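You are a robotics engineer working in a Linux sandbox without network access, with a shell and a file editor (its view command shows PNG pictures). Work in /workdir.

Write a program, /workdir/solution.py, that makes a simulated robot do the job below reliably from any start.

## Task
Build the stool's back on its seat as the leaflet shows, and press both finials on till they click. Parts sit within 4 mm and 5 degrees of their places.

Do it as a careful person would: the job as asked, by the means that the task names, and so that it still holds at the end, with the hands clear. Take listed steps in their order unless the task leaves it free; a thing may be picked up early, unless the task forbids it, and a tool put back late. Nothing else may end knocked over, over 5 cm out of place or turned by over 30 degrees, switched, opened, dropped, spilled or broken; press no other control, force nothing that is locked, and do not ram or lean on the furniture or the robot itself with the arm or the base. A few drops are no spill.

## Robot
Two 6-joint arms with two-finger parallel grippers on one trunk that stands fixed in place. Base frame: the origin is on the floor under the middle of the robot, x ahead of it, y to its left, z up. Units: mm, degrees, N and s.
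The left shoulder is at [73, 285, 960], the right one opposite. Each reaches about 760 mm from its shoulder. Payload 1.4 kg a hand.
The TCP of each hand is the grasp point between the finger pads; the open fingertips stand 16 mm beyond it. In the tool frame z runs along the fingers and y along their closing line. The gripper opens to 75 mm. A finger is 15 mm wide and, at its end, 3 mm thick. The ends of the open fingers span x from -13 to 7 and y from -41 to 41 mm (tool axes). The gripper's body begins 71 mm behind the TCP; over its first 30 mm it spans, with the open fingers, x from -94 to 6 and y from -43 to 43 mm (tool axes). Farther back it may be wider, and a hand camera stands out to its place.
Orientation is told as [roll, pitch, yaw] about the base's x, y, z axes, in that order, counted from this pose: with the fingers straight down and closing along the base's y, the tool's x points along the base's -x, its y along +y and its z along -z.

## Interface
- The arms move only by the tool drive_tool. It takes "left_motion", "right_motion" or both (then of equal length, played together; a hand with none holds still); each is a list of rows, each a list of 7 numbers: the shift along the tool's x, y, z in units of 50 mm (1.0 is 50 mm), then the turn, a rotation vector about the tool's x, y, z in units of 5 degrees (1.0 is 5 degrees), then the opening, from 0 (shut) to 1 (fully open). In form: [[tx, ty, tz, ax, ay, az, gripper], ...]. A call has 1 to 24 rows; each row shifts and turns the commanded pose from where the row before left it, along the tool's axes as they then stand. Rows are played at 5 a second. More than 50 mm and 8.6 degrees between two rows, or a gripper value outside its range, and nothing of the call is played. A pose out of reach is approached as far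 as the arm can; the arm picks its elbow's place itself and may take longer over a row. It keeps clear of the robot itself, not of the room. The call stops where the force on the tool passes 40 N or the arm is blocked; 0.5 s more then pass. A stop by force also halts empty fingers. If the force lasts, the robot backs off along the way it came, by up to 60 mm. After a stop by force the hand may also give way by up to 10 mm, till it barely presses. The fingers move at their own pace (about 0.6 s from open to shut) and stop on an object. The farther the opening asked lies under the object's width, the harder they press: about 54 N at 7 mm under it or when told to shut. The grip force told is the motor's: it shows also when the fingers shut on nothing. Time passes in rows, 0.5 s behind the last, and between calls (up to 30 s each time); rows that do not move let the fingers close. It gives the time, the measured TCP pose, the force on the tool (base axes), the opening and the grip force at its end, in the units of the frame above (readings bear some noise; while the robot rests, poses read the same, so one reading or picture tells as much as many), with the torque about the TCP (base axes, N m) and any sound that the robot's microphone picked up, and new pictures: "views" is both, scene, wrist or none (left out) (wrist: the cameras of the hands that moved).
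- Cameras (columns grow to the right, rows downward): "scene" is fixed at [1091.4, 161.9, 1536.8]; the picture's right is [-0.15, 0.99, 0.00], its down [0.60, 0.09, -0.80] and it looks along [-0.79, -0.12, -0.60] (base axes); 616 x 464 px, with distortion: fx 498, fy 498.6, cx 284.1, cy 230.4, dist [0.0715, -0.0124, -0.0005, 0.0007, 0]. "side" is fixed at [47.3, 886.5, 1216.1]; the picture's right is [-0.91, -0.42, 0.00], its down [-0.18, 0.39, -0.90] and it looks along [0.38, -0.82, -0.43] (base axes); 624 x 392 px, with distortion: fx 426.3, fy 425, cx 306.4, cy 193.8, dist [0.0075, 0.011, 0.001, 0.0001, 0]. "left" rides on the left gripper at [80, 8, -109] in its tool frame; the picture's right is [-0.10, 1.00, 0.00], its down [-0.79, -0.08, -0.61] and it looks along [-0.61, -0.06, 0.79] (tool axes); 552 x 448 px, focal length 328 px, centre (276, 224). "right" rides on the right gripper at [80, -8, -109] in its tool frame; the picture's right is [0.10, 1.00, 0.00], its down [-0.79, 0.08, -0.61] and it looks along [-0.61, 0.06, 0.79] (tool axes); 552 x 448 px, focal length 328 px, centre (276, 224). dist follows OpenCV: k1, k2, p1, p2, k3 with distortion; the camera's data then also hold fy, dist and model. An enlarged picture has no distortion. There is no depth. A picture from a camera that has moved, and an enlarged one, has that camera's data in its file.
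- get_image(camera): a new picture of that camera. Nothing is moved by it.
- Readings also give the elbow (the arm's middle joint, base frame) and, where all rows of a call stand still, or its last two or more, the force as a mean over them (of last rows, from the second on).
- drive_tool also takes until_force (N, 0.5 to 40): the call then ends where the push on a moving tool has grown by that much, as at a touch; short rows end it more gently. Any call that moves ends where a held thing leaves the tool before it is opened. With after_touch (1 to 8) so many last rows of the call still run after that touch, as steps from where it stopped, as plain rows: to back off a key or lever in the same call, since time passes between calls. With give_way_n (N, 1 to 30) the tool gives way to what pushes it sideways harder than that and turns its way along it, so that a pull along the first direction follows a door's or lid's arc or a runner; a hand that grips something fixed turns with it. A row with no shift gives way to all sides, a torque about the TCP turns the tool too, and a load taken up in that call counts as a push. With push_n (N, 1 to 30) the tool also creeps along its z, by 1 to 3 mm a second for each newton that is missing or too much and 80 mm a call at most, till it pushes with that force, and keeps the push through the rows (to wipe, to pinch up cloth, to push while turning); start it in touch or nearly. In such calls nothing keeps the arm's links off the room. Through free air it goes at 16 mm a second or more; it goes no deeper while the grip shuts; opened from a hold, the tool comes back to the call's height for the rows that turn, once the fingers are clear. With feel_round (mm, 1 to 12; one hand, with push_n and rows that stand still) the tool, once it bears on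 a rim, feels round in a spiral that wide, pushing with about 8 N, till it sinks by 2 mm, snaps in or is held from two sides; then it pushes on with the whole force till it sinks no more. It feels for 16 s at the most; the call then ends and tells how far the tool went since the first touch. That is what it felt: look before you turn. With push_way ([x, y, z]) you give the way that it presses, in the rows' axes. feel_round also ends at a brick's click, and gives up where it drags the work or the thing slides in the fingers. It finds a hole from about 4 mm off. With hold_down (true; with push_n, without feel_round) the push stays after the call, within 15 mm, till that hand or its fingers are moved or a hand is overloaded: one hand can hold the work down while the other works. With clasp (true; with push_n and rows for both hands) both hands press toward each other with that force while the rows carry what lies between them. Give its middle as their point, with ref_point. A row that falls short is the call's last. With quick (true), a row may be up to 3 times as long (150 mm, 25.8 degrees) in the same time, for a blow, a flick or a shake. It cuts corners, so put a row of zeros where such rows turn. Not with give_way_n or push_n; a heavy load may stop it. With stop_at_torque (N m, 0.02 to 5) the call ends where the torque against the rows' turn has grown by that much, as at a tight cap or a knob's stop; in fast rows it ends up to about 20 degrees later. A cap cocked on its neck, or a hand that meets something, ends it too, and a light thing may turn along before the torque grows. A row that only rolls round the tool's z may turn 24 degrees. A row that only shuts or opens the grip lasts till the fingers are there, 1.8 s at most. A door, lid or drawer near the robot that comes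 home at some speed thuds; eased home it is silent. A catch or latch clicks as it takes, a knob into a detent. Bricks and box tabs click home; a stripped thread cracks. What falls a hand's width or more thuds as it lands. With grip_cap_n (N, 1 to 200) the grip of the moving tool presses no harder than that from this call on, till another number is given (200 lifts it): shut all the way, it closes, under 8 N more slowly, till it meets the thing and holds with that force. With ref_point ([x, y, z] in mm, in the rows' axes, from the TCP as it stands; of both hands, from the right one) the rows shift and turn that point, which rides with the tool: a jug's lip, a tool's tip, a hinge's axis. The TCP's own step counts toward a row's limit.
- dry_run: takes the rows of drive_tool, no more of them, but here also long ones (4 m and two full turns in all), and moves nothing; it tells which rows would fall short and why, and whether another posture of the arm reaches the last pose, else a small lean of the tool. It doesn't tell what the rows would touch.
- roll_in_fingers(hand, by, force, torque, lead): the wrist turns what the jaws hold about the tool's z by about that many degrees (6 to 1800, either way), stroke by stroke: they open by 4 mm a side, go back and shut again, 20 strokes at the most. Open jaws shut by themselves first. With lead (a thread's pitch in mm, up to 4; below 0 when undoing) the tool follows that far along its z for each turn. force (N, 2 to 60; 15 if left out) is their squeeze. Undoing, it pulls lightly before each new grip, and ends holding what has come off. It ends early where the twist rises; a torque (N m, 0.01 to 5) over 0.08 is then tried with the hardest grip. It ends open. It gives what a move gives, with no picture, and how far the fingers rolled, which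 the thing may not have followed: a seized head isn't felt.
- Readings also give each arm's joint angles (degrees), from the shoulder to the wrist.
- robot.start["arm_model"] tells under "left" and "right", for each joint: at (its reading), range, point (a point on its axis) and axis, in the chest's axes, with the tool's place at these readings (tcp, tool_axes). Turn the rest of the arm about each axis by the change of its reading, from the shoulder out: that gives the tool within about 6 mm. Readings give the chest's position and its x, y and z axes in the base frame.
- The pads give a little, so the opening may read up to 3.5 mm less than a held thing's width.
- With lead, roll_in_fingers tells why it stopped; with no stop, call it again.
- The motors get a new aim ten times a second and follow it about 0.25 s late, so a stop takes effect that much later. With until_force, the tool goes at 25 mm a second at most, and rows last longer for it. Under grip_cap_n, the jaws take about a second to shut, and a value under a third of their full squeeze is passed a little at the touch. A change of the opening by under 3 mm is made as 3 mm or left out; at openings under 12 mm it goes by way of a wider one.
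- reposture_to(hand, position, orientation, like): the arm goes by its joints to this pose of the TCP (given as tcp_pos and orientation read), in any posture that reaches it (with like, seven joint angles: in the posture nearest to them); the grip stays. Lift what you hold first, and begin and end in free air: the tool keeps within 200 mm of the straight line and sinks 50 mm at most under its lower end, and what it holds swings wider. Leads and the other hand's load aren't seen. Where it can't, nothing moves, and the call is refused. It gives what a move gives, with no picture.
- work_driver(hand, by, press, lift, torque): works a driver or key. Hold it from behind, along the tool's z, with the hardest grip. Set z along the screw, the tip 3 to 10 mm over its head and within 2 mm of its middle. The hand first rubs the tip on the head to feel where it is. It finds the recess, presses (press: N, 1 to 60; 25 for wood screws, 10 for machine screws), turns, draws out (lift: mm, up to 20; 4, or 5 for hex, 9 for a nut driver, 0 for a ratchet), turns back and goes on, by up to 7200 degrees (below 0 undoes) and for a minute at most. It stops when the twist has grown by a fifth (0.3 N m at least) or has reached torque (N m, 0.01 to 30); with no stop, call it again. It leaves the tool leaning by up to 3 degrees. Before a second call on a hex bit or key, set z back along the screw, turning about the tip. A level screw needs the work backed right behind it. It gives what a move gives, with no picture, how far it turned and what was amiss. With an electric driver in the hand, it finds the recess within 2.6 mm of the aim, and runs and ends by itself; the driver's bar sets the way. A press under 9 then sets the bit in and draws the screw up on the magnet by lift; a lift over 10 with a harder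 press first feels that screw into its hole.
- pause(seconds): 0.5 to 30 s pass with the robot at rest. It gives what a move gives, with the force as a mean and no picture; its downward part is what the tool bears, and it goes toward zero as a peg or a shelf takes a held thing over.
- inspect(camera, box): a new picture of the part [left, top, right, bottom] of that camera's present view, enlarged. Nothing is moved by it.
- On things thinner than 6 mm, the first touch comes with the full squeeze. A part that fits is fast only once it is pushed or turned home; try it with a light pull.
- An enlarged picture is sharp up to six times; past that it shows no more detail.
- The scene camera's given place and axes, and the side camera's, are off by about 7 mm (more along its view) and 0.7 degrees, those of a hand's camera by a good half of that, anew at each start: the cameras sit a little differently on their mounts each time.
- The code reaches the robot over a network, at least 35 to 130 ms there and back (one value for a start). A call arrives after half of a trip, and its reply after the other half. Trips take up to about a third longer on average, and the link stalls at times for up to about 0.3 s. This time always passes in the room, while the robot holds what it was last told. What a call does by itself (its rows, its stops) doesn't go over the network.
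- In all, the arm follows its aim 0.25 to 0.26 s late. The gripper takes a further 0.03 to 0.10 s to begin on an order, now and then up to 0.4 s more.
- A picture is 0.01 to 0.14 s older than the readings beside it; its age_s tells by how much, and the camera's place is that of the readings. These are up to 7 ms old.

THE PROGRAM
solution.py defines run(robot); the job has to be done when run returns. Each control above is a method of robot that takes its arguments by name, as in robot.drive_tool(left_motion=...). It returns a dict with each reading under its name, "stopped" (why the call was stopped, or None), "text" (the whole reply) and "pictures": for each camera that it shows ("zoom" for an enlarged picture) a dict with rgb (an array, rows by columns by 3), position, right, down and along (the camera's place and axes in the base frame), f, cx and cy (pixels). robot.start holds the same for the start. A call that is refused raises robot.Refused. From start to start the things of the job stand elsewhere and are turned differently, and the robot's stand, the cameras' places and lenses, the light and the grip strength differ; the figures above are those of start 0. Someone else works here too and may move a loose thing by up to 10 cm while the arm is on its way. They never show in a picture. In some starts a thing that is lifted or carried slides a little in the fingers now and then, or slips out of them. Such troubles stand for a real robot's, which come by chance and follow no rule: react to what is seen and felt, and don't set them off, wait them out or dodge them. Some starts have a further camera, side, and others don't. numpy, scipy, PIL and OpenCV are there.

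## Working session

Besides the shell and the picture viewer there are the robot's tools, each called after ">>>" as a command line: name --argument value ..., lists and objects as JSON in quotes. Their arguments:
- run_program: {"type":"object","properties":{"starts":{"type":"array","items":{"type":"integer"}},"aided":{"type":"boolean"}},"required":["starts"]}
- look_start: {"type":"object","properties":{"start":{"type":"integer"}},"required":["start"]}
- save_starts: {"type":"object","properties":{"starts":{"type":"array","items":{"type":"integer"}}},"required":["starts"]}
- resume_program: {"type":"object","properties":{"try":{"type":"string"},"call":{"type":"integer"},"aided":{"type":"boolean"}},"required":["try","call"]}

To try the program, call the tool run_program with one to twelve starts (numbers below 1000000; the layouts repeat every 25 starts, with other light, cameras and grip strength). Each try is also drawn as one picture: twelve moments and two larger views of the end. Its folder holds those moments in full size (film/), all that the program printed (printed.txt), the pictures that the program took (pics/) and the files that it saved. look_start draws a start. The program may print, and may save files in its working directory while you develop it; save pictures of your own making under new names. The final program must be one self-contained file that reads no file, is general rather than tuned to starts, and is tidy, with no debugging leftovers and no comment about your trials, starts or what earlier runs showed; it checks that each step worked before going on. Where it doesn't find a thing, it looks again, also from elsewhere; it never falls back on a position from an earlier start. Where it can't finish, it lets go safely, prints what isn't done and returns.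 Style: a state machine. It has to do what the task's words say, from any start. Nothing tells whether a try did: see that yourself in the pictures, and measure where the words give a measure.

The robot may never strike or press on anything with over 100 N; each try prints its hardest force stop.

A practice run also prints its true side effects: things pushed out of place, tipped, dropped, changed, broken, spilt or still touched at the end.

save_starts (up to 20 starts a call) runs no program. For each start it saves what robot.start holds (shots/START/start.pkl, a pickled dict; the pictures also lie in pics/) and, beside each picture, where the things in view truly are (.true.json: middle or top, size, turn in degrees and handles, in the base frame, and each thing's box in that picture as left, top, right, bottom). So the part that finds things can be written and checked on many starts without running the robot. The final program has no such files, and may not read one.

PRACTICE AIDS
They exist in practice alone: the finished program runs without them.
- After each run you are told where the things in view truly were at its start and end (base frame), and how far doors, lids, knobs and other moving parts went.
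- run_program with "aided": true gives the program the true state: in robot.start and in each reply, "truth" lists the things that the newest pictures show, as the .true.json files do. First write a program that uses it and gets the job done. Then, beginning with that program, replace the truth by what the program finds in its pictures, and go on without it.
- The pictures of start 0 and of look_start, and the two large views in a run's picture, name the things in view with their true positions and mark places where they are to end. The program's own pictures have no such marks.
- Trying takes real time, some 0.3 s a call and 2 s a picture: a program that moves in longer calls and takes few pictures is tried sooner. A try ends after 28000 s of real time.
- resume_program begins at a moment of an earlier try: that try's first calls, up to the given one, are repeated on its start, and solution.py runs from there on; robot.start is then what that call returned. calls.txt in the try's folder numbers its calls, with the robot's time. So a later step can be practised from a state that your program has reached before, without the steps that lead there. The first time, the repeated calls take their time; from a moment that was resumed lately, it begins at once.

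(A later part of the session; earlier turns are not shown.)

```bash
cd /workdir && cat src/f_job.py
```

```text
# ----------------------------------------------------------------------------------- state machine

SEARCH_SPOTS = [(x, y) for x in (-100, 70, 230) for y in (-450, -220, 0, 330) if x < 200 or y < 100]
SEARCH_TURNS = (0, 35, -35, 15)
SEARCH_ROUND = len(SEARCH_SPOTS) + 1
CLICK = "snap"


class Job:
    """Each state is a method that returns the next state; a Trouble leads to recover."""

    def __init__(self, robot):
        self.bench = Bench(robot)
        self.space, self.planner = self.bench.space, Planner(self.bench.space)
        self.views, self.loose, self.placed = [], [], {}
        self.piece_count, self.rack_places, self.early = 0, [], []
        self.piece = self.move = self.in_hand = self.target = None
        self.lost_at, self.searches = ARC_MIDDLE, Counter()
        self.setbacks, self.anchor = 0, self.find_seat  # the anchor is the state at which work begins anew

    def run(self, state):
        while state is not None:
            try:
                state = state()
            except (Trouble, self.bench.robot.Refused) as trouble:
                print(trouble)
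                self.setbacks += 1
                state = self.recover if self.setbacks < 12 else self.give_up

    # ---- what is known

    @property
    def open_goals(self):
        """The goals that may be worked on now: the next one, or both finials."""
        goals = [goal for goal in GOALS if goal not in self.placed]
        return goals if goals and goals[0].part is FINIAL else goals[:1]

    @property
    def missing(self):
        """The kind of part to search for, if any: one that is needed now, or that was not searched for yet."""
        known = Counter(piece.part for piece in self.loose)
        for part, count in Counter(goal.part for goal in GOALS if goal not in self.placed).items():
            needed = part is self.open_goals[0].part and not known[part]
            if known[part] < count and (needed or self.searches[part] < SEARCH_ROUND):
                return part
        return None

    def note(self, piece, pose):
        piece.pose = pose
        self.space.things[piece.name] = moved_balls(pose, piece.part.balls)

    def add(self, part, pose):
        self.piece_count += 1
        piece = Piece(f"{part.name} no. {self.piece_count}", part, pose)
        self.loose.append(piece)
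        self.note(piece, pose)
        return piece

    def forget(self, piece):
        self.loose.remove(piece)
        self.space.things.pop(piece.name, None)
        if not piece.guessed:
            self.lost_at, self.searches[piece.part] = at(piece.pose, piece.part.middle), 0

    def book(self, piece, goal):
        self.space.things.pop(piece.name, None)
        piece.name = goal.name
        self.note(piece, goal.pose)
        self.loose.remove(piece)
        self.placed[goal], self.setbacks = piece, 0

    def is_new(self, part, pose, ignore=None):
        """Whether no known piece is in this place."""
        others = [balls for name, balls in self.space.things.items() if name != ignore]
        return np.median(ball_distance(apply(pose, part.balls[:, :3]), others)) > 4

    # ---- states: getting to know the bench

    def find_seat(self):
        self.views, self.anchor = [self.bench.find_seat()], self.learn
        return self.learn

    def learn(self):
        for arm in self.bench.arms:
            if not arm.learnt:
                self.bench.park(self.bench.other(arm))
                self.views += self.bench.learn_arm(arm)
        self.anchor = self.survey
        return self.survey

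    def survey(self):
        for part, pose in self.bench.survey(self.views):
            self.add(part, pose).fresh = True
            self.rack_places.append(pose)
        for part, count, views in ((RAIL, 1, self.views[-7:]), (FINIAL, 2, self.views)):
            for pose, _ in find_lying(part, views, *WORK_AREA):
                if count and self.is_new(part, pose):
                    self.add(part, pose)
                    count -= 1
        del self.space.boxes["unseen left"], self.space.boxes["unseen right"]
        self.views, self.anchor = [], self.choose
        self.early = [piece for piece in self.loose if piece.part is FINIAL and self.planner.gets_shut_in(piece)]
        return self.choose

    def choose(self):
        """Picks the next piece and its move."""
        if not self.open_goals:
            return self.finish
        if self.missing:
            return self.search
        self.early = [piece for piece in self.early if piece in self.loose]
        goals = FINIAL_GOALS if self.early else self.open_goals
        pieces = self.early[:1] or [piece for piece in self.loose if piece.part is goals[0].part]
        pieces = [piece for piece in pieces if not piece.racked][:1] or pieces
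        fresh = [piece for piece in pieces if piece.fresh]
        if not fresh:
            self.piece = pieces[0]
            return self.look
        if goals[0].part is not FINIAL and goals[0].holds(fresh[0].pose):
            self.book(fresh[0], goals[0])
            return self.choose
        self.move = self.planner.plan(fresh, goals)
        if self.move is None:
            self.early = []
            for piece in pieces:
                piece.fresh = False
            self.loose.append(self.loose.pop(self.loose.index(pieces[0])))
            raise Trouble(f"no way was found to move a {goals[0].part.name}")
        self.piece = self.move.piece
        return self.take

    def look(self):
        """Looks closely at a loose piece, which may have been moved."""
        piece, part = self.piece, self.piece.part
        middle, points = at(piece.pose, part.middle), apply(piece.pose, part.balls[:, :3] + 6 * UP)
        elevation, distance, turns = {FINIAL: (64, 250, [0]), RAIL: (62, 420, [0])}.get(part, (52, 330, [-25, 25]))
        aside = (0, 20, -20)[self.setbacks % 3]
        views = [self.bench.look_down(middle, turn + aside, elevation, distance, see=points, ignore=[piece.name]) for turn in turns]
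        views = [view for view in views if view]
        pose, quality = settle(part, views, piece.pose) if views else (piece.pose, 0)
        if quality < CERTAIN:
            others = [pair for pair in find_lying(part, views, middle[:2] - 170, middle[:2] + 170)
                      if self.is_new(part, pair[0], piece.name)]
            pose, quality = max([(pose, quality)] + others, key=lambda pair: pair[1])
        if quality < SURE:
            self.forget(piece)
            if piece.guessed:
                return self.choose
            raise Trouble(f"the {part.name} is not where it was")
        piece.fresh, piece.guessed = norm(at(pose, part.middle) - middle) < 45, False
        self.note(piece, pose)
        return self.choose

    def search(self):
        """Looks over the bench for a missing piece, place by place, and from another side each time."""
        part = self.missing
        rounds, number = divmod(self.searches[part], SEARCH_ROUND)
        if rounds == len(SEARCH_TURNS):
            print(f"a {part.name} was not found")
            return self.give_up
        self.searches[part] += 1
        spots = [self.lost_at[:2]] + sorted(SEARCH_SPOTS, key=lambda spot: norm(spot - self.lost_at[:2]))
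        view = self.bench.look_down(np.r_[spots[number], TABLE], SEARCH_TURNS[rounds], 62, 430)
        found = find_lying(part, [view], *WORK_AREA) if view else []
        if view and part in (SPINDLE, POST):
            upright = self.rack_places + [goal.pose for goal in PEG_GOALS.values()]
            found += [settle(part, [view], pose, 10) for pose in upright
                      if self.is_new(part, pose) and share_shown(part, view, pose) > 0.5]
        found = [pair for pair in found if pair[1] > (SURE + CERTAIN) / 2 and self.is_new(part, pair[0])]
        if not found:
            return self.choose
        self.piece = self.add(part, max(found, key=lambda pair: pair[1])[0])
        self.piece.guessed = True
        return self.look

    # ---- the piece in the hand

    def hold(self, in_hand):
        self.in_hand = in_hand
        self.move.arm.load = np.zeros((0, 4)) if in_hand is None else moved_balls(in_hand, self.piece.part.balls)

    @property
    def held_pose(self):
        return self.move.arm.pose_at(self.move.arm.joints) @ self.in_hand

    @property
    def height(self):
        """How far the held piece is above its target."""
        return (at(self.held_pose, self.piece.part.middle) - at(self.target, self.piece.part.middle))[2]

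    def hand_for(self, rise):
        """The hand's pose that holds the piece at this height over its target."""
        return frame(rise * UP) @ self.target @ inverse(self.in_hand)

    def carry(self, poses, rise):
        """Takes the held piece to rise above the first of these poses at which the hand can put it down."""
        arm = self.move.arm
        for pose in poses:
            cost, hand = self.planner.rate(arm, self.piece, [pose], inverse(self.in_hand)[None], rise)
            if np.isfinite(cost[0, 0]):
                self.target = hand[0, 0] @ self.in_hand
                return self.bench.travel(arm, self.hand_for(rise))
        raise Trouble(f"the {self.piece.part.name} cannot be put there as it is held")

    def measure(self, views, doubt):
        """Finds how the held piece sits in the hand; it may have slid."""
        arm, part = self.move.arm, self.piece.part
        if arm.empty:
            raise Trouble(f"the {part.name} has slipped out")
        about = frame(place(arm.pose)) @ spun(bearing(arm.pose[:3, 1]) - 90)
        spread = np.array([1.5, 1.2, 1.5, 0.5, 3 if part is FINIAL else 1, 0 if part.turned else 0.6])
        pose, quality = fit(part, views, self.held_pose, spread * [doubt, 1, doubt, 1.5, doubt, 1.5], about)
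        if quality < (SURE + CERTAIN) / 2:
            pose, quality = max((pose, quality), fit(part, views, self.held_pose, spread * [6, 1.5, 6, 3, 8, 3], about, 28),
                                key=lambda pair: pair[1])
        if quality < PLAIN:
            raise Trouble(f"the held {part.name} is not seen")
        self.hold(inverse(arm.pose_at(arm.joints)) @ pose)

    def let_go(self):
        arm, piece = self.move.arm, self.piece
        arm.grip(piece.part.width + SPARE)
        self.hold(None)
        self.note(piece, self.target)
        arm.back_off()

    def last_look(self):
        """Where the hand's camera sees the piece; pegs in the rack are first placed by all of them together."""
        piece, part, pose = self.piece, self.piece.part, self.piece.pose
        group = [each for each in self.loose if each.racked] if piece.racked else [piece]
        view = self.bench.picture(self.move.arm, ignore=[each.name for each in group])
        spread = {FINIAL: [5, 5, 1.5, 0, 0, 0], RAIL: [5, 5, 1.5, 0.4, 0.4, 1.5]}.get(part, [5, 5, 1.5, 0.5, 0.5, 2.5])
        if piece.racked:
            pegs = joined([(each.part, each.pose) for each in group])
            pose = fit(pegs, [view], np.eye(4), [6, 6, 2.5, 0.3, 0.3, 0.7], frame(at(pose, part.middle)))[0] @ pose
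            spread = [0.8, 0.8, 0.3, 0.4, 0.4, 0]
        pose, quality = fit(part, [view], pose, spread)
        if quality < (PLAIN if piece.racked else SURE):
            raise Trouble(f"the {part.name} is not seen in front of the hand")
        return pose

    def post_observer(self):
        """Sets the other hand's camera where it sees the piece meet its mate from the side."""
        arm, goal = self.move.arm, self.move.goal
        observer, marks = self.bench.other(arm), apply(goal.pose, goal.marks) + goal.entry * UP
        middle, observer.opening = marks.mean(0), FULL_OPENING
        behind = bearing(place(arm.pose @ arm.lens()) - middle)
        azimuth = min(behind + 75, behind - 75, key=lambda side: abs(wrap(side - bearing(observer.foot - middle))))
        see = (marks[:, None] + np.outer([1, 8, 20, 35], UP)).reshape(-1, 3)
        wishes = [(middle + 40 * heading(0), bearing(observer.foot - middle), 28, 430)] if goal is RAIL_GOAL else []
        wishes += [(middle + 25 * UP, azimuth, 22, 290), (middle + 25 * UP, bearing(observer.foot - middle), 30, 330)]
        ahead = arm.solve(np.array([self.hand_for(0), self.hand_for(0) @ frame([0, 0, -BACK_OFF])]))
        arm.ahead = ahead[room(ahead) > 0]
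        try:
            if not any(self.bench.go_look(observer, *wish, above=13, see=see) for wish in wishes):
                raise Trouble("the other camera finds no place to watch from")
        finally:
            arm.ahead = ahead[:0]

    def both_views(self, pose):
        """Views of the piece near this pose by both hands, each tied to what the piece is to meet."""
        arm, piece, goal = self.move.arm, self.piece, self.move.goal
        marks, balls = apply(goal.pose, goal.marks) + goal.entry * UP, moved_balls(pose, piece.part.balls)
        around = np.vstack([marks - (60 if goal.mates else 20) * UP, balls[:, :3]])
        views = [self.bench.picture(arm, ignore=[piece.name]), self.bench.picture(self.bench.other(arm), around, [piece.name])]
        for view in views:
            if not goal.mates:
                register(view, [hole for hole, each in PEG_GOALS.items() if each not in self.placed], least=1)
            view.screens.append(balls + [0, 0, 0, 3])
            for mate, spread in goal.mates:
                found, quality = fit(mate, [view], np.eye(4), spread, frame(marks.mean(0)))
                if quality > PLAIN:
                    view.correction = inverse(found) @ view.correction
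            view.screens.pop()
        return views

    # ---- states: moving a piece

    def take(self):
        piece, part, arm, hand = self.piece, self.piece.part, self.move.arm, self.move.hand
        arm.opening, piece.fresh = part.width + SPARE, False
        arm.shunned.append(hand)
        self.bench.travel(arm, hand @ frame([0, 0, -BACK_OFF]))
        hand = self.last_look() @ inverse(piece.pose) @ hand
        arm.glide_to(hand @ frame([0, 0, -12]), 16)
        arm.approach(hand, -12 * hand[:3, 2], 1.8, tries=2)
        if norm(place(arm.pose) - place(hand)) > 9:
            raise Trouble(f"the hand does not get to the {part.name}")
        arm.grip(0)
        if not -5.5 < arm.width - part.width < (11 if part is FINIAL else 3):
            raise Trouble(f"the {part.name} was not gripped")
        off = inverse(arm.pose_at(arm.joints)) @ hand
        self.hold(frame(place(off) * [1, 0, 1], turn_of(off) * [0, 1, 0]) @ inverse(self.move.grasp))
        del self.space.things[piece.name], arm.shunned[-1]
        arm.rise(LIFT)
        return self.fit_in if self.move.stop is None else self.set_down

    def set_down(self):
        """Puts the piece down at a stop, to take it anew."""
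        arm, piece = self.move.arm, self.piece
        stops, costs = self.planner.stops(piece)
        self.carry([self.move.stop] * (self.move.stop is not None) + list(stops[np.argsort(costs)]), 30)
        arm.glide_to(self.hand_for(-2), 6)
        for _ in range(2):
            if self.height > 0.5:
                arm.shift(-5 * UP, 4)
        self.let_go()
        self.early = [other for other in self.early if other is not piece]
        self.loose.insert(0, self.loose.pop(self.loose.index(piece)))
        return self.choose

    def fit_in(self):
        """Lines the piece up over its place with both cameras and lowers it, again if it does not go in."""
        arm, goal = self.move.arm, self.move.goal
        self.carry([goal.pose], goal.entry + 25)
        self.post_observer()
        self.measure(self.both_views(self.held_pose), 2.5)
        for attempt in range(10):
            arm.approach(self.hand_for(goal.entry + 6), 18 * UP, 0.75 * goal.tolerance, apply(self.in_hand, goal.marks))
            self.measure(self.both_views(self.held_pose), 1)
            misses = apply(self.held_pose, goal.marks) - apply(goal.pose, goal.marks)
            if norm(misses[:, :2]).max() > goal.tolerance * (1 + attempt / 5) or lean(self.held_pose) > 2 + 4 * (goal.part is FINIAL):
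                continue
            arm.sink(self.hand_for(0), 1.5, grip_cap_n=goal.part.light_grip)
            depth, aside = goal.entry - self.height, norm((place(arm.pose) - place(self.hand_for(0)))[:2])
            if depth > 0.35 * goal.entry and aside < 0.45 * depth:
                return self.press if goal.part is FINIAL else self.check
            arm.grip(0)
            arm.glide_to(self.hand_for(goal.entry + 12), 6)
        raise Trouble(f"the {goal.name} does not go in")

    def press(self):
        """Pushes the finial down, harder and harder, till it clicks."""
        arm = self.move.arm
        rest, arm.heard = arm.joints, ""
        with suppress(Trouble):
            for force in range(10, 35, 4):
                if CLICK not in arm.heard:
                    arm.lean_on(rest, force)
        with suppress(Trouble):
            arm.lean_on(rest, 0)
        if CLICK not in arm.heard:
            raise Trouble("the finial does not click")
        self.book(self.piece, self.move.goal)
        self.let_go()
        return self.choose

    def check(self):
        """Lets go and makes sure that the piece sits in its place."""
        piece, goal = self.piece, self.move.goal
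        self.let_go()
        spread = [1.5, 1.5, 5, 1.5, 1.5, 0 if piece.part.turned else 0.7]
        pose, quality = fit(piece.part, self.both_views(self.target), self.target, spread, frame(at(goal.pose, goal.marks.mean(0))))
        if quality < PLAIN or not goal.holds(pose):
            self.note(piece, pose)
            raise Trouble(f"the {goal.name} does not sit right")
        self.book(piece, goal)
        return self.choose

    # ---- states: setbacks and the end

    def recover(self):
        """Brings the hands into free air. A held piece gets one more try, then it is put down; a lost one is searched for."""
        reply = self.bench.robot.pause(seconds=1.0)
        for arm in self.bench.arms:
            arm.read(reply)
        if self.in_hand is not None and self.move.arm.empty:
            self.piece.pose = self.held_pose
            self.forget(self.piece)
            self.hold(None)
        if self.in_hand is not None:
            self.move.failures += 1
            self.move.arm.grip(0)
            if self.space.clearance(self.move.arm, self.move.arm.joints) < 15:
                self.move.arm.rise(LIFT)
            return self.fit_in if self.move.stop is None and self.move.failures < 2 else self.set_down
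        for arm in self.bench.arms:
            if self.space.clearance(arm, arm.joints) < 15 or arm.opening == 0:
                arm.grip(max(arm.opening, min(arm.width + SPARE, FULL_OPENING)))
                arm.back_off()
        return self.anchor

    def give_up(self):
        print("not done:", ", ".join(goal.name for goal in GOALS if goal not in self.placed))
        if self.in_hand is not None:
            with suppress(Trouble, self.bench.robot.Refused):
                self.set_down()
        if self.in_hand is not None:
            self.target = self.held_pose
            with suppress(Trouble, self.bench.robot.Refused):
                balls = moved_balls(self.target, self.piece.part.balls)
                self.move.arm.shift((self.space.ground(balls[:, :3]) + balls[:, 3] - balls[:, 2]).max() * UP, 6)
            with suppress(Trouble, self.bench.robot.Refused):
                self.let_go()
        return self.finish

    def finish(self):
        for arm in self.bench.arms:
            with suppress(Trouble, self.bench.robot.Refused):
                self.bench.park(arm)
        return None


def run(robot):
    job = Job(robot)
    job.run(job.find_seat)
```

```bash
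cd /workdir && cat src/dbg.py; cat tools/res.py; ls runs | tail -15; ls dev tools
```

```text
# ===== development only
import pickle, traceback, time, io, base64, zlib, sys
np.set_printoptions(precision=1, suppress=True, linewidth=200)
_print=print; TRACE=[]; NOTES=[]
def print(*a,file=None,**k):
    if JOB[0] is not None and not JOB[0].bench.robot.real: return _print(*a,**k)
    t=' '.join(str(x) for x in a); TRACE.append(t)
    if not t.startswith(' ') and t.split()[0] not in 'FIND_SEAT LEARN SURVEY LOOK TAKE FIT_IN CHECK SET_DOWN PRESS FINISH RECOVER left right'.split() or 'thud' in t or 'pop' in t: NOTES.append(t[:110])
class Logged:
    def __init__(s, robot):
        s.r = robot; s.start = robot.start; s.Refused = robot.Refused; s.log = []; s.clock = 0
        s.log.append(dict(name='start', kw={}, reply=s.strip(robot.start)))
    def strip(s, r):
        e = {k: v for k, v in r.items() if k != 'pictures'}
        e['pictures'] = {c: {k: v for k, v in p.items() if k != 'rgb'} for c, p in r.get('pictures', {}).items()}
        return e
    def __getattr__(s, name):
        if name.startswith('__'): raise AttributeError(name)
        def call(**kw):
            try: r = getattr(s.r, name)(**kw)
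            except s.Refused as e:
                s.log.append(dict(name=name, kw=kw, refused=str(e))); print('REFUSED', name, e); raise
            s.log.append(dict(name=name, kw=kw, reply=s.strip(r)))
            if r.get('stopped'): print('STOPPED', s.n, r['stopped'])
            for k in r:
                if 'out of reach' in k: print(' '*('by 0.0 mm' in str(r[k]))+'SHORT', s.n, k[:5], r[k])
            for l in r.get('text','').split('\n'):
                if 'leant' in l: print('LEANT', s.n, l)
            for k in r:
                if 'sound' in k or 'hear' in k: print('  SOUND', s.n, k, r[k])
            if 'clock' in r: s.clock = r['clock']
            return r
        return call
    @property
    def n(s): return len(s.log) - 1 + OFFSET
    @property
    def real(s): return type(s.r).__name__ != 'Replay'
    def save(s):
        if s.real: pickle.dump(s.log, open('log.pkl', 'wb')); open('trace.txt','w').write('\n'.join(TRACE)+'\n')
OFFSET = 0; RESUME = None; KEEP = False; FITS = []; STOP_AT = None; JOB = [None]
def show(a):
    print(a.name,len(a.sightings),'zero',a.error[ZERO],'foot',a.foot,'lens',a.error[9:15],'sag',a.error[SAG],'white',a.white*100, *['%d:%.1f'%(len(s.holes),np.sqrt(((s.seen.ravel()-s.linear(a)[0])**2).mean())*FOCAL) for s in a.sightings[:12]])
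def ori(p): return 'lean %.1f@%d yaw %.1f'%(lean(p),bearing(p[:3,2]),bearing(p[:3,0]))
_fit=fit
def fit(part,views,pose,spread,about=None,rounds=20):
    r=_fit(part,views,pose,spread,about,rounds)
    if rounds>=20:
        print('   fit',part.name,'#%d'%views[0].arm.robot.n,''.join(v.arm.name[0] for v in views),place(r[0]),'moved',at(r[0],part.middle)-at(pose,part.middle),ori(r[0]),'q %.2f'%r[1])
    if KEEP and (rounds>=20 or KEEP>1): FITS.append((part,views,pose,r,views[0].arm.robot.n,[v.camera for v in views],[v.shows(apply(r[0],part.outline(place(inverse(r[0])@v.camera))[0])) for v in views]))
    return r
_approach=Arm.approach
def approach(s,pose,back,tolerance,points=((0,0,0),),tries=3):
    n=s.robot.n; _approach(s,pose,back,tolerance,points,tries); P=np.array(points,float)
    print('   approach',s.name,s.robot.n-n,'miss',*(apply(s.pose_at(s.joints),P)-apply(pose,P)),'bias',s.bias)
Arm.approach=approach
_lean_on=Arm.lean_on
def lean_on(s,rest,force):
    _lean_on(s,rest,force); print('   lean',force,'tcp',place(s.pose_at(s.joints))-place(s.pose_at(rest)),'turn',turn_of(s.pose_at(s.joints)@inverse(s.pose_at(rest))),'F',s.force,'w',s.width)
Arm.lean_on=lean_on
_sink=Arm.sink
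def sink(s,pose,force,**o):
    _sink(s,pose,force,**o); print('   sink: tcp off',place(s.pose_at(s.joints))-place(pose),'turn',turn_of(s.pose_at(s.joints)@inverse(pose)),'F',s.force,'w',s.width)
Arm.sink=sink
_let_go=Job.let_go
def let_go(s):
    a=s.move.arm; print('   release: off',at(s.held_pose,s.piece.part.middle)-at(s.target,s.piece.part.middle),ori(s.held_pose),'F',a.force,'w',a.width); _let_go(s)
Job.let_go=let_go
Arm.force=property(lambda s:np.array(s.reply.get(s.name+'_mean force',s.reply[s.name+'_force'])))
Arm.ahead=np.zeros((0,6)); Arm.shunned=[]; Arm.touching=False; Piece.guessed=False; Arm.heard=''; Arm.learnt=True; Move.failures=0
def named(): return {**{p.name:p for p in (SPINDLE,POST,RAIL,FINIAL)},**{'g '+g.name:g for g in GOALS}}
def dump(job):
    ids={id(v):k for k,v in named().items()}; ids[id(job.bench.robot)]='robot'
    anchor=job.anchor; job.anchor=anchor.__name__
    class P(pickle.Pickler):
        def persistent_id(s,o):
            if isinstance(o,type) and globals().get(o.__name__) is o and o.__module__==Job.__module__: return 'class '+o.__name__
            return ids.get(id(o))
    f=io.BytesIO(); keep=[(a,a.reply) for a in job.bench.arms]
    for a,_ in keep: a.reply={k:v for k,v in a.reply.items() if k!='pictures'}
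    P(f,2).dump((job,CHANCE.bit_generator.state))
    for a,r in keep: a.reply=r
    job.anchor=anchor
    return base64.b85encode(zlib.compress(f.getvalue()))
def load(text,robot):
    class U(pickle.Unpickler):
        def persistent_load(s,k): return robot if k=='robot' else globals()[k[6:]] if k.startswith('class ') else named()[k]
    job,CHANCE.bit_generator.state=U(io.BytesIO(zlib.decompress(base64.b85decode(text)))).load()
    job.anchor=getattr(job,job.__dict__.get('anchor','choose')); job.__dict__.setdefault('searches',Counter())
    for a in job.bench.arms: a.reply=robot.start
    for k,v in Job(robot).__dict__.items() if 'left' in robot.start.get('pictures',{}) and 'right' in robot.start['pictures'] else getattr(Job,'DEFAULTS',{}).items(): job.__dict__.setdefault(k,v)
    return job
def true_things(robot):
    for e in robot.log[::-1]:
        if 'truth' in e.get('reply',{}): return e['reply']['truth']
    return []
def traced(name):
    f=getattr(Job,name)
    def state(s):
        rb=s.bench.robot; m=s.move; extra=''
        if name=='take':
            G=inverse(m.piece.pose)@m.hand
            extra='%s %s at %s cost %.0f tilt %d head %d -> %s'%(m.arm.name,m.piece.name,at(m.piece.pose,m.piece.part.middle),m.cost,(180-lean(m.hand))*(1 if m.hand[2,0]<0 else -1),bearing(m.hand[:3,1])-90,m.goal.name if m.stop is None else (at(m.stop,m.piece.part.middle),round(lean(m.stop))))
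        if name!='choose': print('%s #%d t=%.0f'%(name.upper(),rb.n,rb.clock),extra)
        if rb.real and name not in('find_seat','learn','survey'):
            STATES[rb.n,name]=dump(s); pickle.dump(STATES,open('states.pkl','wb')); rb.save()
        if STOP_AT and STOP_AT(s,name): return None
        r=f(s)
        if name=='learn': [show(a) for a in s.bench.arms]
        if name=='survey':
            print('  boxes',[(k,*b[0][:2].round().tolist(),*b[1][:2].round().tolist()) for k,b in s.space.boxes.items() if 'block' in k])
            print('  ',*['%s %s'%(p.part.name[:3],at(p.pose,p.part.middle)[:2])+(' %d'%bearing(p.pose[:3,2 if p.part.turned else 0]) if p.part in(RAIL,FINIAL) else '') for p in s.loose],'early',[p.name for p in s.early])
        return r
    state.__name__=name; setattr(Job,name,state)
STATES={}
for _n in 'find_seat learn survey choose look search take set_down fit_in press check recover give_up finish'.split():
    if hasattr(Job,_n): traced(_n)
def run(robot):
    robot=Logged(robot)
    try:
        job=JOB[0]=load(RESUME[1],robot) if RESUME else Job(robot)
        job.run(getattr(job,RESUME[0] if RESUME else 'find_seat'))
        print('END #%d t=%.0f placed %d'%(robot.n,robot.clock,len(job.placed)))
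    except Exception: traceback.print_exc(file=sys.stdout)
    finally: robot.save(); _print(' | '.join(NOTES)[-900:])
"""res.py RUN call [state] [extra.py]: builds solution.py to resume RUN at that call"""
import sys,pickle,glob,os
D,n=sys.argv[1],int(sys.argv[2]); S=pickle.load(open(glob.glob(f'/workdir/runs/{D}*')[0]+'/states.pkl','rb'))
keys=[k for k in S if k[0]==n and (len(sys.argv)<4 or k[1]==sys.argv[3])]; print(keys); k=keys[0]
open('/workdir/dev/resume.py','w').write(f"RESUME=({k[1]!r},{S[k]!r}); OFFSET={n}\n")
os.system('sh /workdir/tools/b.sh dev/resume.py '+' '.join(sys.argv[4:]))
023_start0
024_start107
024_start108
024_start109
024_start110
024_start111
024_start112
024_start114
024_start115
024_start116
024_start20
024_start4
024_start5
025_start111
025_start115
dev:
an1.py
an2.py
an3.py
an4.py
an5.py
an6.py
e1.py
e2.py
e3.py
e4.py
e5.py
kin.py
kin0.py
lib0.py
resume.py
stop1.py
stop2.py
stop3.py
stop4.py
t1.py
t10.py
t11.py
t12.py
t13.py
t14.py
t15.py
t16.py
t17.py
t18.py
t19.py
t2.py
t20.py
t21.py
t22.py
t23.py
t24.py
t25.py
t26.py
t27.py
t28.py
t29.py
t3.py
t30.py
t31.py
t32.py
t33.py
t34.py
t35.py
t4.py
t5.py
t6.py
t7.py
t8.py
t9.py
x1.py
x2.py
x3.py
x4.py

tools:
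b.sh
cache.py
fits.py
kin.py
lay.py
mm.py
mont.py
replay.py
res.py
rp.py
sf.py
sub.py
```

```bash
cd /workdir && grep -n "SET_DOWN #540" runs/024_start108/trace.txt; grep -v "^SEARCH" runs/024_start108/trace.txt | awk '/finial/{f=1} f' | grep -n "" | sed -n '1,400p' | awk '/CHECK/{last=NR} {a[NR]=$0} END{for(i=last;i<=NR;i++) print a[i]}' | cut -c1-190 | head -120
```

```text
271:SET_DOWN #540 t=1225 
170:CHECK #391 t=845 
171:   release: off [-0.9  0.  -0.8] lean 0.5@13 yaw -0.2 F [2.8 0.5 1.8] w 30.0
172:   fit group #395 r [ 1.  -1.4 -3. ] moved [ 0.9 -1.  -2.8] lean 0.2@119 yaw 0.1 q 0.93
173:   fit group #395 l [2.9 1.  0.8] moved [3.  1.  0.6] lean 0.1@41 yaw 0.0 q 0.93
174:   fit rail #395 rl [  0.1   0.3 129.1] moved [-0.1 -0.2 -0.2] lean 0.5@166 yaw -0.3 q 0.79
175:LOOK #395 t=850 
176:   fit finial #398 r [ -67.3 -249.   -16.4] moved [-0.1  0.1  0.1] lean 79.0@-91 yaw -91.8 q 0.85
177:TAKE #398 t=857 right finial no. 10 at [ -68.  -270.5  -12.2] cost 54 tilt 44 head 4 -> (array([-112., -105.,   15.]), 79)
178:   fit finial #401 r [ -70.8 -249.6  -16.5] moved [-3.5 -0.6 -0.1] lean 79.0@-91 yaw -91.8 q 0.79
179:   approach right 2 miss [ 0.1 -0.6  1.2] bias [ 0.4 -0.1 -0.2 -0.5  0.2  0.2]
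180:SET_DOWN #406 t=888 
181:   release: off [ 1.2 -0.4  1.8] lean 79.3@-60 yaw -51.8 F [-3.9 -1.1  8.6] w 36.3
182:LOOK #413 t=904 
183:   fit finial #418 r [ -97.9 -109.6   10.1] moved [ 0.2  0.1 -0.3] lean 79.0@133 yaw 133.9 q 0.65
184:TAKE #418 t=912 left finial no. 10 at [-112.8  -94.    14.3] cost 27 tilt 59 head -46 -> (array([-112.,  105.,   22.]), 0)
185:   fit finial #423 l [ -96.6 -113.6   14.7] moved [ 1.3 -4.1  4.6] lean 79.0@133 yaw 133.9 q 0.87
186:   approach left 1 miss [-0.8 -0.7 -0.3] bias [ 0.  -0.   0.  -0.   0.2 -0. ]
187:SET_DOWN #427 t=944 
188:   release: off [-4.3 -3.7  1.4] lean 1.0@27 yaw 67.1 F [-3.5  2.   4. ] w 28.2
189:LOOK #435 t=963 
190:   fit finial #438 l [-116.2  102.9    0.6] moved [ 0.  -0.   0.1] lean 0.0@0 yaw 0.0 q 0.84
191:TAKE #438 t=969 right finial no. 10 at [-116.2  102.9   22.6] cost 7 tilt 25 head 45 -> right finial
192:   fit finial #443 r [-110.6  112.6    1.5] moved [5.6 9.7 0.9] lean 0.0@0 yaw 0.0 q 0.59
193:   approach right 2 miss [-1.8 -1.7 -0.4] bias [ 0.1  0.3 -0.6 -0.   0.2 -0.1]
194:FIT_IN #448 t=994 
195:   fit group #454 r [-1.8 -3.5 -1.7] moved [-1.7 -3.3 -1.8] lean 0.1@71 yaw 0.0 q 0.82
196:   fit group #454 r [ 0.6 -0.3  0.3] moved [ 0.6 -0.3  0.3] lean 0.0@0 yaw 0.0 q 0.85
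197:   fit group #454 l [1.6 0.5 1.1] moved [1.8 0.8 0.7] lean 0.3@32 yaw 0.1 q 0.77
198:   fit group #454 l [ 1.  -0.9  0.1] moved [ 1.  -0.9  0.1] lean 0.0@0 yaw 0.0 q 0.84
199:   fit finial #454 rl [  48.2 -121.   205. ] moved [-9.9 -1.6  5.6] lean 25.1@-163 yaw 15.2 q 0.54
200:   fit finial #454 rl [  38.1 -122.7  202.9] moved [0.4 2.8 2.2] lean 32.6@17 yaw 15.0 q 0.51
201:the right arm cannot reach the place
202:RECOVER #454 t=1004 
203:FIT_IN #456 t=1009 
204:the finial cannot be put there as it is held
205:RECOVER #456 t=1009 
206:SET_DOWN #458 t=1012 
207:   release: off [-1.5 -4.7  3.1] lean 0.8@73 yaw 127.2 F [-1.9 -0.3  5.7] w 27.3
208:LOOK #467 t=1035 
209:   fit finial #470 r [ -90.3 -117.9    9.4] moved [ 0.3 -0.1 -0.4] lean 79.0@170 yaw 170.9 q 0.82
210:TAKE #470 t=1042 right finial no. 10 at [-111.6 -114.5   13.6] cost 26 tilt 54 head -9 -> (array([-112., -105.,   22.]), 0)
211:   fit finial #473 r [ -85.7 -116.    10.4] moved [4.6 1.8 1. ] lean 79.0@170 yaw 170.9 q 0.90
212:   approach right 2 miss [-1.  -0.6 -1.7] bias [-0.1 -0.2 -0.3  0.2  0.  -0.1]
213:SET_DOWN #478 t=1070 
214:   release: off [ 0.4 -1.4 -1.8] lean 0.2@-141 yaw 97.2 F [-0.5 -1.1  1.9] w 28.0
215:LOOK #483 t=1084 
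216:   fit finial #486 r [-99.4 -99.6  -0.1] moved [ 0.1  0.2 -0.2] lean 0.0@0 yaw 0.0 q 0.74
217:TAKE #486 t=1090 right finial no. 10 at [-98.6 -99.5  20.7] cost 6 tilt 25 head 22 -> right finial
218:   fit finial #489 r [ -99.3 -102.3   -4.7] moved [-0.7 -2.8 -3.5] lean 0.0@0 yaw 0.0 q 0.83
219:   approach right 2 miss [ 0.1 -1.3  0.3] bias [ 0.1 -0.  -0.3 -0.   0.1 -0.3]
220:FIT_IN #494 t=1110 
221:   fit group #500 r [-1.3 -2.8 -1.8] moved [-1.3 -2.7 -1.8] lean 0.1@77 yaw -0.1 q 0.82
222:   fit group #500 r [ 0.8 -0.7  0.3] moved [ 0.8 -0.7  0.3] lean 0.0@0 yaw 0.0 q 0.85
223:   fit group #500 l [ 1.9 -0.2  1. ] moved [2.2 0.1 0.6] lean 0.3@20 yaw 0.1 q 0.76
224:   fit group #500 l [ 0.5 -0.7  0. ] moved [ 0.5 -0.7  0. ] lean 0.0@0 yaw 0.0 q 0.85
225:   fit finial #500 rl [  59.3 -122.   200.5] moved [ 5.5 -0.1 -1.4] lean 21.4@-164 yaw 15.0 q 0.52
226:   fit finial #500 rl [  71.6 -119.2  216.5] moved [ 4.8 -0.5 -1. ] lean 77.0@-165 yaw 17.4 q 0.77
227:the right arm cannot reach the place
228:RECOVER #500 t=1120 
229:FIT_IN #502 t=1124 
230:   fit group #510 r [-3.2  2.8 -1.2] moved [-2.9  2.3 -1.7] lean 0.3@28 yaw -0.4 q 0.71
231:   fit group #510 r [0. 0. 0.] moved [0. 0. 0.] lean 0.0@0 yaw 0.0 q 0.00
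232:   fit group #510 l [-2.   3.8  2.3] moved [-1.9  4.5  2.2] lean 0.1@-6 yaw 0.4 q 0.79
233:   fit group #510 l [-0.2 -0.  -0. ] moved [-0.2 -0.  -0. ] lean 0.0@0 yaw 0.0 q 0.68
234:   fit finial #510 rl [  56.5 -132.3  208. ] moved [ 6.4 -2.6  8.3] lean 14.9@129 yaw 127.0 q 0.80
235:   approach right 3 miss [-0.6 -1.  -0.8] bias [ 0.2  0.1 -0.8  0.4  0.6  0.2]
236:   fit group #515 r [-5.2  2.5 -1.1] moved [-5.   2.7 -1.4] lean 0.2@38 yaw 0.0 q 0.65
237:   fit group #515 r [0. 0. 0.] moved [0. 0. 0.] lean 0.0@0 yaw 0.0 q 0.00
238:   fit group #515 l [-2.5  3.9  2.5] moved [-2.4  4.5  2.2] lean 0.2@-30 yaw 0.4 q 0.75
239:   fit group #515 l [0.2 0.  0. ] moved [0.2 0.  0. ] lean 0.0@0 yaw 0.0 q 0.68
240:   fit finial #515 rl [  50.8 -123.6  181.2] moved [1.8 2.  1.9] lean 5.4@125 yaw 127.5 q 0.70
241:   approach right 2 miss [-0.2 -0.6 -0.3] bias [ 0.3  0.2 -1.2  0.6  0.6  0.1]
242:   fit group #519 r [-5.1  1.5 -0.6] moved [-4.7  1.5 -1.1] lean 0.3@22 yaw -0.1 q 0.79
243:   fit group #519 r [0. 0. 0.] moved [0. 0. 0.] lean 0.0@0 yaw 0.0 q 0.00
244:   fit group #519 l [-1.9  3.5  2.3] moved [-1.9  4.2  2.3] lean 0.0@-41 yaw 0.4 q 0.75
245:   fit group #519 l [ 0.2 -0.   0.1] moved [ 0.2 -0.   0.1] lean 0.0@0 yaw 0.0 q 0.70
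246:   fit finial #519 rl [  49.5 -124.9  180.6] moved [-0.4  1.2  0.7] lean 8.1@122 yaw 127.5 q 0.73
247:the right arm cannot reach the place
248:RECOVER #519 t=1164 
249:SET_DOWN #522 t=1170 
250:   release: off [-1.7 -2.1 -5.2] lean 78.3@-79 yaw 52.8 F [-1.   0.6  1.5] w 37.6
251:LOOK #529 t=1190 
252:   fit finial #532 r [-145.4  -91.8    9.3] moved [-1.1  1.3  0. ] lean 79.0@7 yaw 7.8 q 0.56
253:TAKE #532 t=1196 right finial no. 10 at [-133.6  -88.9   15. ] cost 26 tilt 44 head -15 -> (array([-112., -105.,   22.]), 0)
254:   fit finial #535 r [-105.1  -93.1   12. ] moved [7.7 1.4 1.2] lean 79.0@164 yaw 164.8 q 0.78
255:   approach right 2 miss [-1.1 -1.4 -0.6] bias [ 0.  -0.  -0.2 -0.4  0.1  0.1]
256:SET_DOWN #540 t=1225 
257:   release: off [ 0.8 -1.2 -5.5] lean 0.5@126 yaw -59.7 F [-0.9  0.1  1.7] w 28.1
258:LOOK #545 t=1239 
259:   fit finial #548 r [-109.6 -110.1   -2.6] moved [ 0.4 -0.1 -0.5] lean 0.0@0 yaw 0.0 q 0.77
260:TAKE #548 t=1244 right finial no. 10 at [-109.6 -110.1   19.4] cost 6 tilt 25 head 22 -> right finial
261:   fit finial #551 r [-111.4 -110.5   -4.6] moved [-1.8 -0.4 -2. ] lean 0.0@0 yaw 0.0 q 0.76
262:   approach right 2 miss [-0.6 -1.2 -2. ] bias [ 0.2 -0.2 -0.2 -0.1  0.3  0.2]
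263:FIT_IN #556 t=1266 
264:   fit group #562 r [-2.1 -2.1 -1.2] moved [-2.1 -2.  -1.2] lean 0.0@145 yaw 0.0 q 0.81
265:   fit group #562 r [ 0.9 -0.1  0.3] moved [ 0.9 -0.1  0.3] lean 0.0@0 yaw 0.0 q 0.76
266:   fit group #562 l [2.9 0.2 2.4] moved [2.9 0.3 2.4] lean 0.0@48 yaw 0.1 q 0.76
267:   fit group #562 l [ 1.1 -0.6  0.3] moved [ 1.1 -0.6  0.3] lean 0.0@0 yaw 0.0 q 0.80
268:   fit finial #562 rl [  54.5 -121.1  205.5] moved [5.9 4.6 8.4] lean 11.4@-168 yaw 15.1 q 0.56
269:   fit finial #562 rl [  52.7 -121.7  208.3] moved [ 0.6  3.3 10.1] lean 21.1@-168 yaw 15.3 q 0.49
270:the right arm cannot reach the place
271:RECOVER #562 t=1275 
272:FIT_IN #564 t=1280 
273:the finial cannot be put there as it is held
274:RECOVER #564 t=1280 
275:SET_DOWN #566 t=1283 
276:   release: off [-0.9 -4.6  2.1] lean 0.7@11 yaw 14.5 F [-1.7 -0.   5.9] w 28.1
277:  SOUND 575 heard thud
278:LOOK #575 t=1306 
279:   fit finial #578 r [-150.8 -106.9   10.4] moved [ 0.  -0.9  0. ] lean 79.0@1 yaw 1.2 q 0.33
280:the finial is not where it was
281:RECOVER #578 t=1309 
282:LOOK #594 t=1341 
283:   fit finial #597 r [ 104.2 -114.7   13.3] moved [0.3 0.2 0.1] lean 79.0@147 yaw 147.8 q 0.66
284:TAKE #618 t=1390 right finial no. 11 at [-177.1 -257.5  -12.8] cost 25 tilt -33 head -123 -> (array([-112., -105.,   22.]), 0)
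285:   fit finial #621 r [-159.8 -243.4  -18.2] moved [ 5.2 -3.8 -1.2] lean 79.0@-123 yaw -124.0 q 0.62
286:   approach right 2 miss [-1.7 -1.1 -1.2] bias [ 0.6 -0.4 -0.1 -0.4  0.1  0.3]
287:SET_DOWN #626 t=1419 
288:   release: off [11.   3.1  1.6] lean 3.4@-154 yaw 22.3 F [-3.2 -1.3  6.6] w 28.1
289:LOOK #634 t=1438 
```

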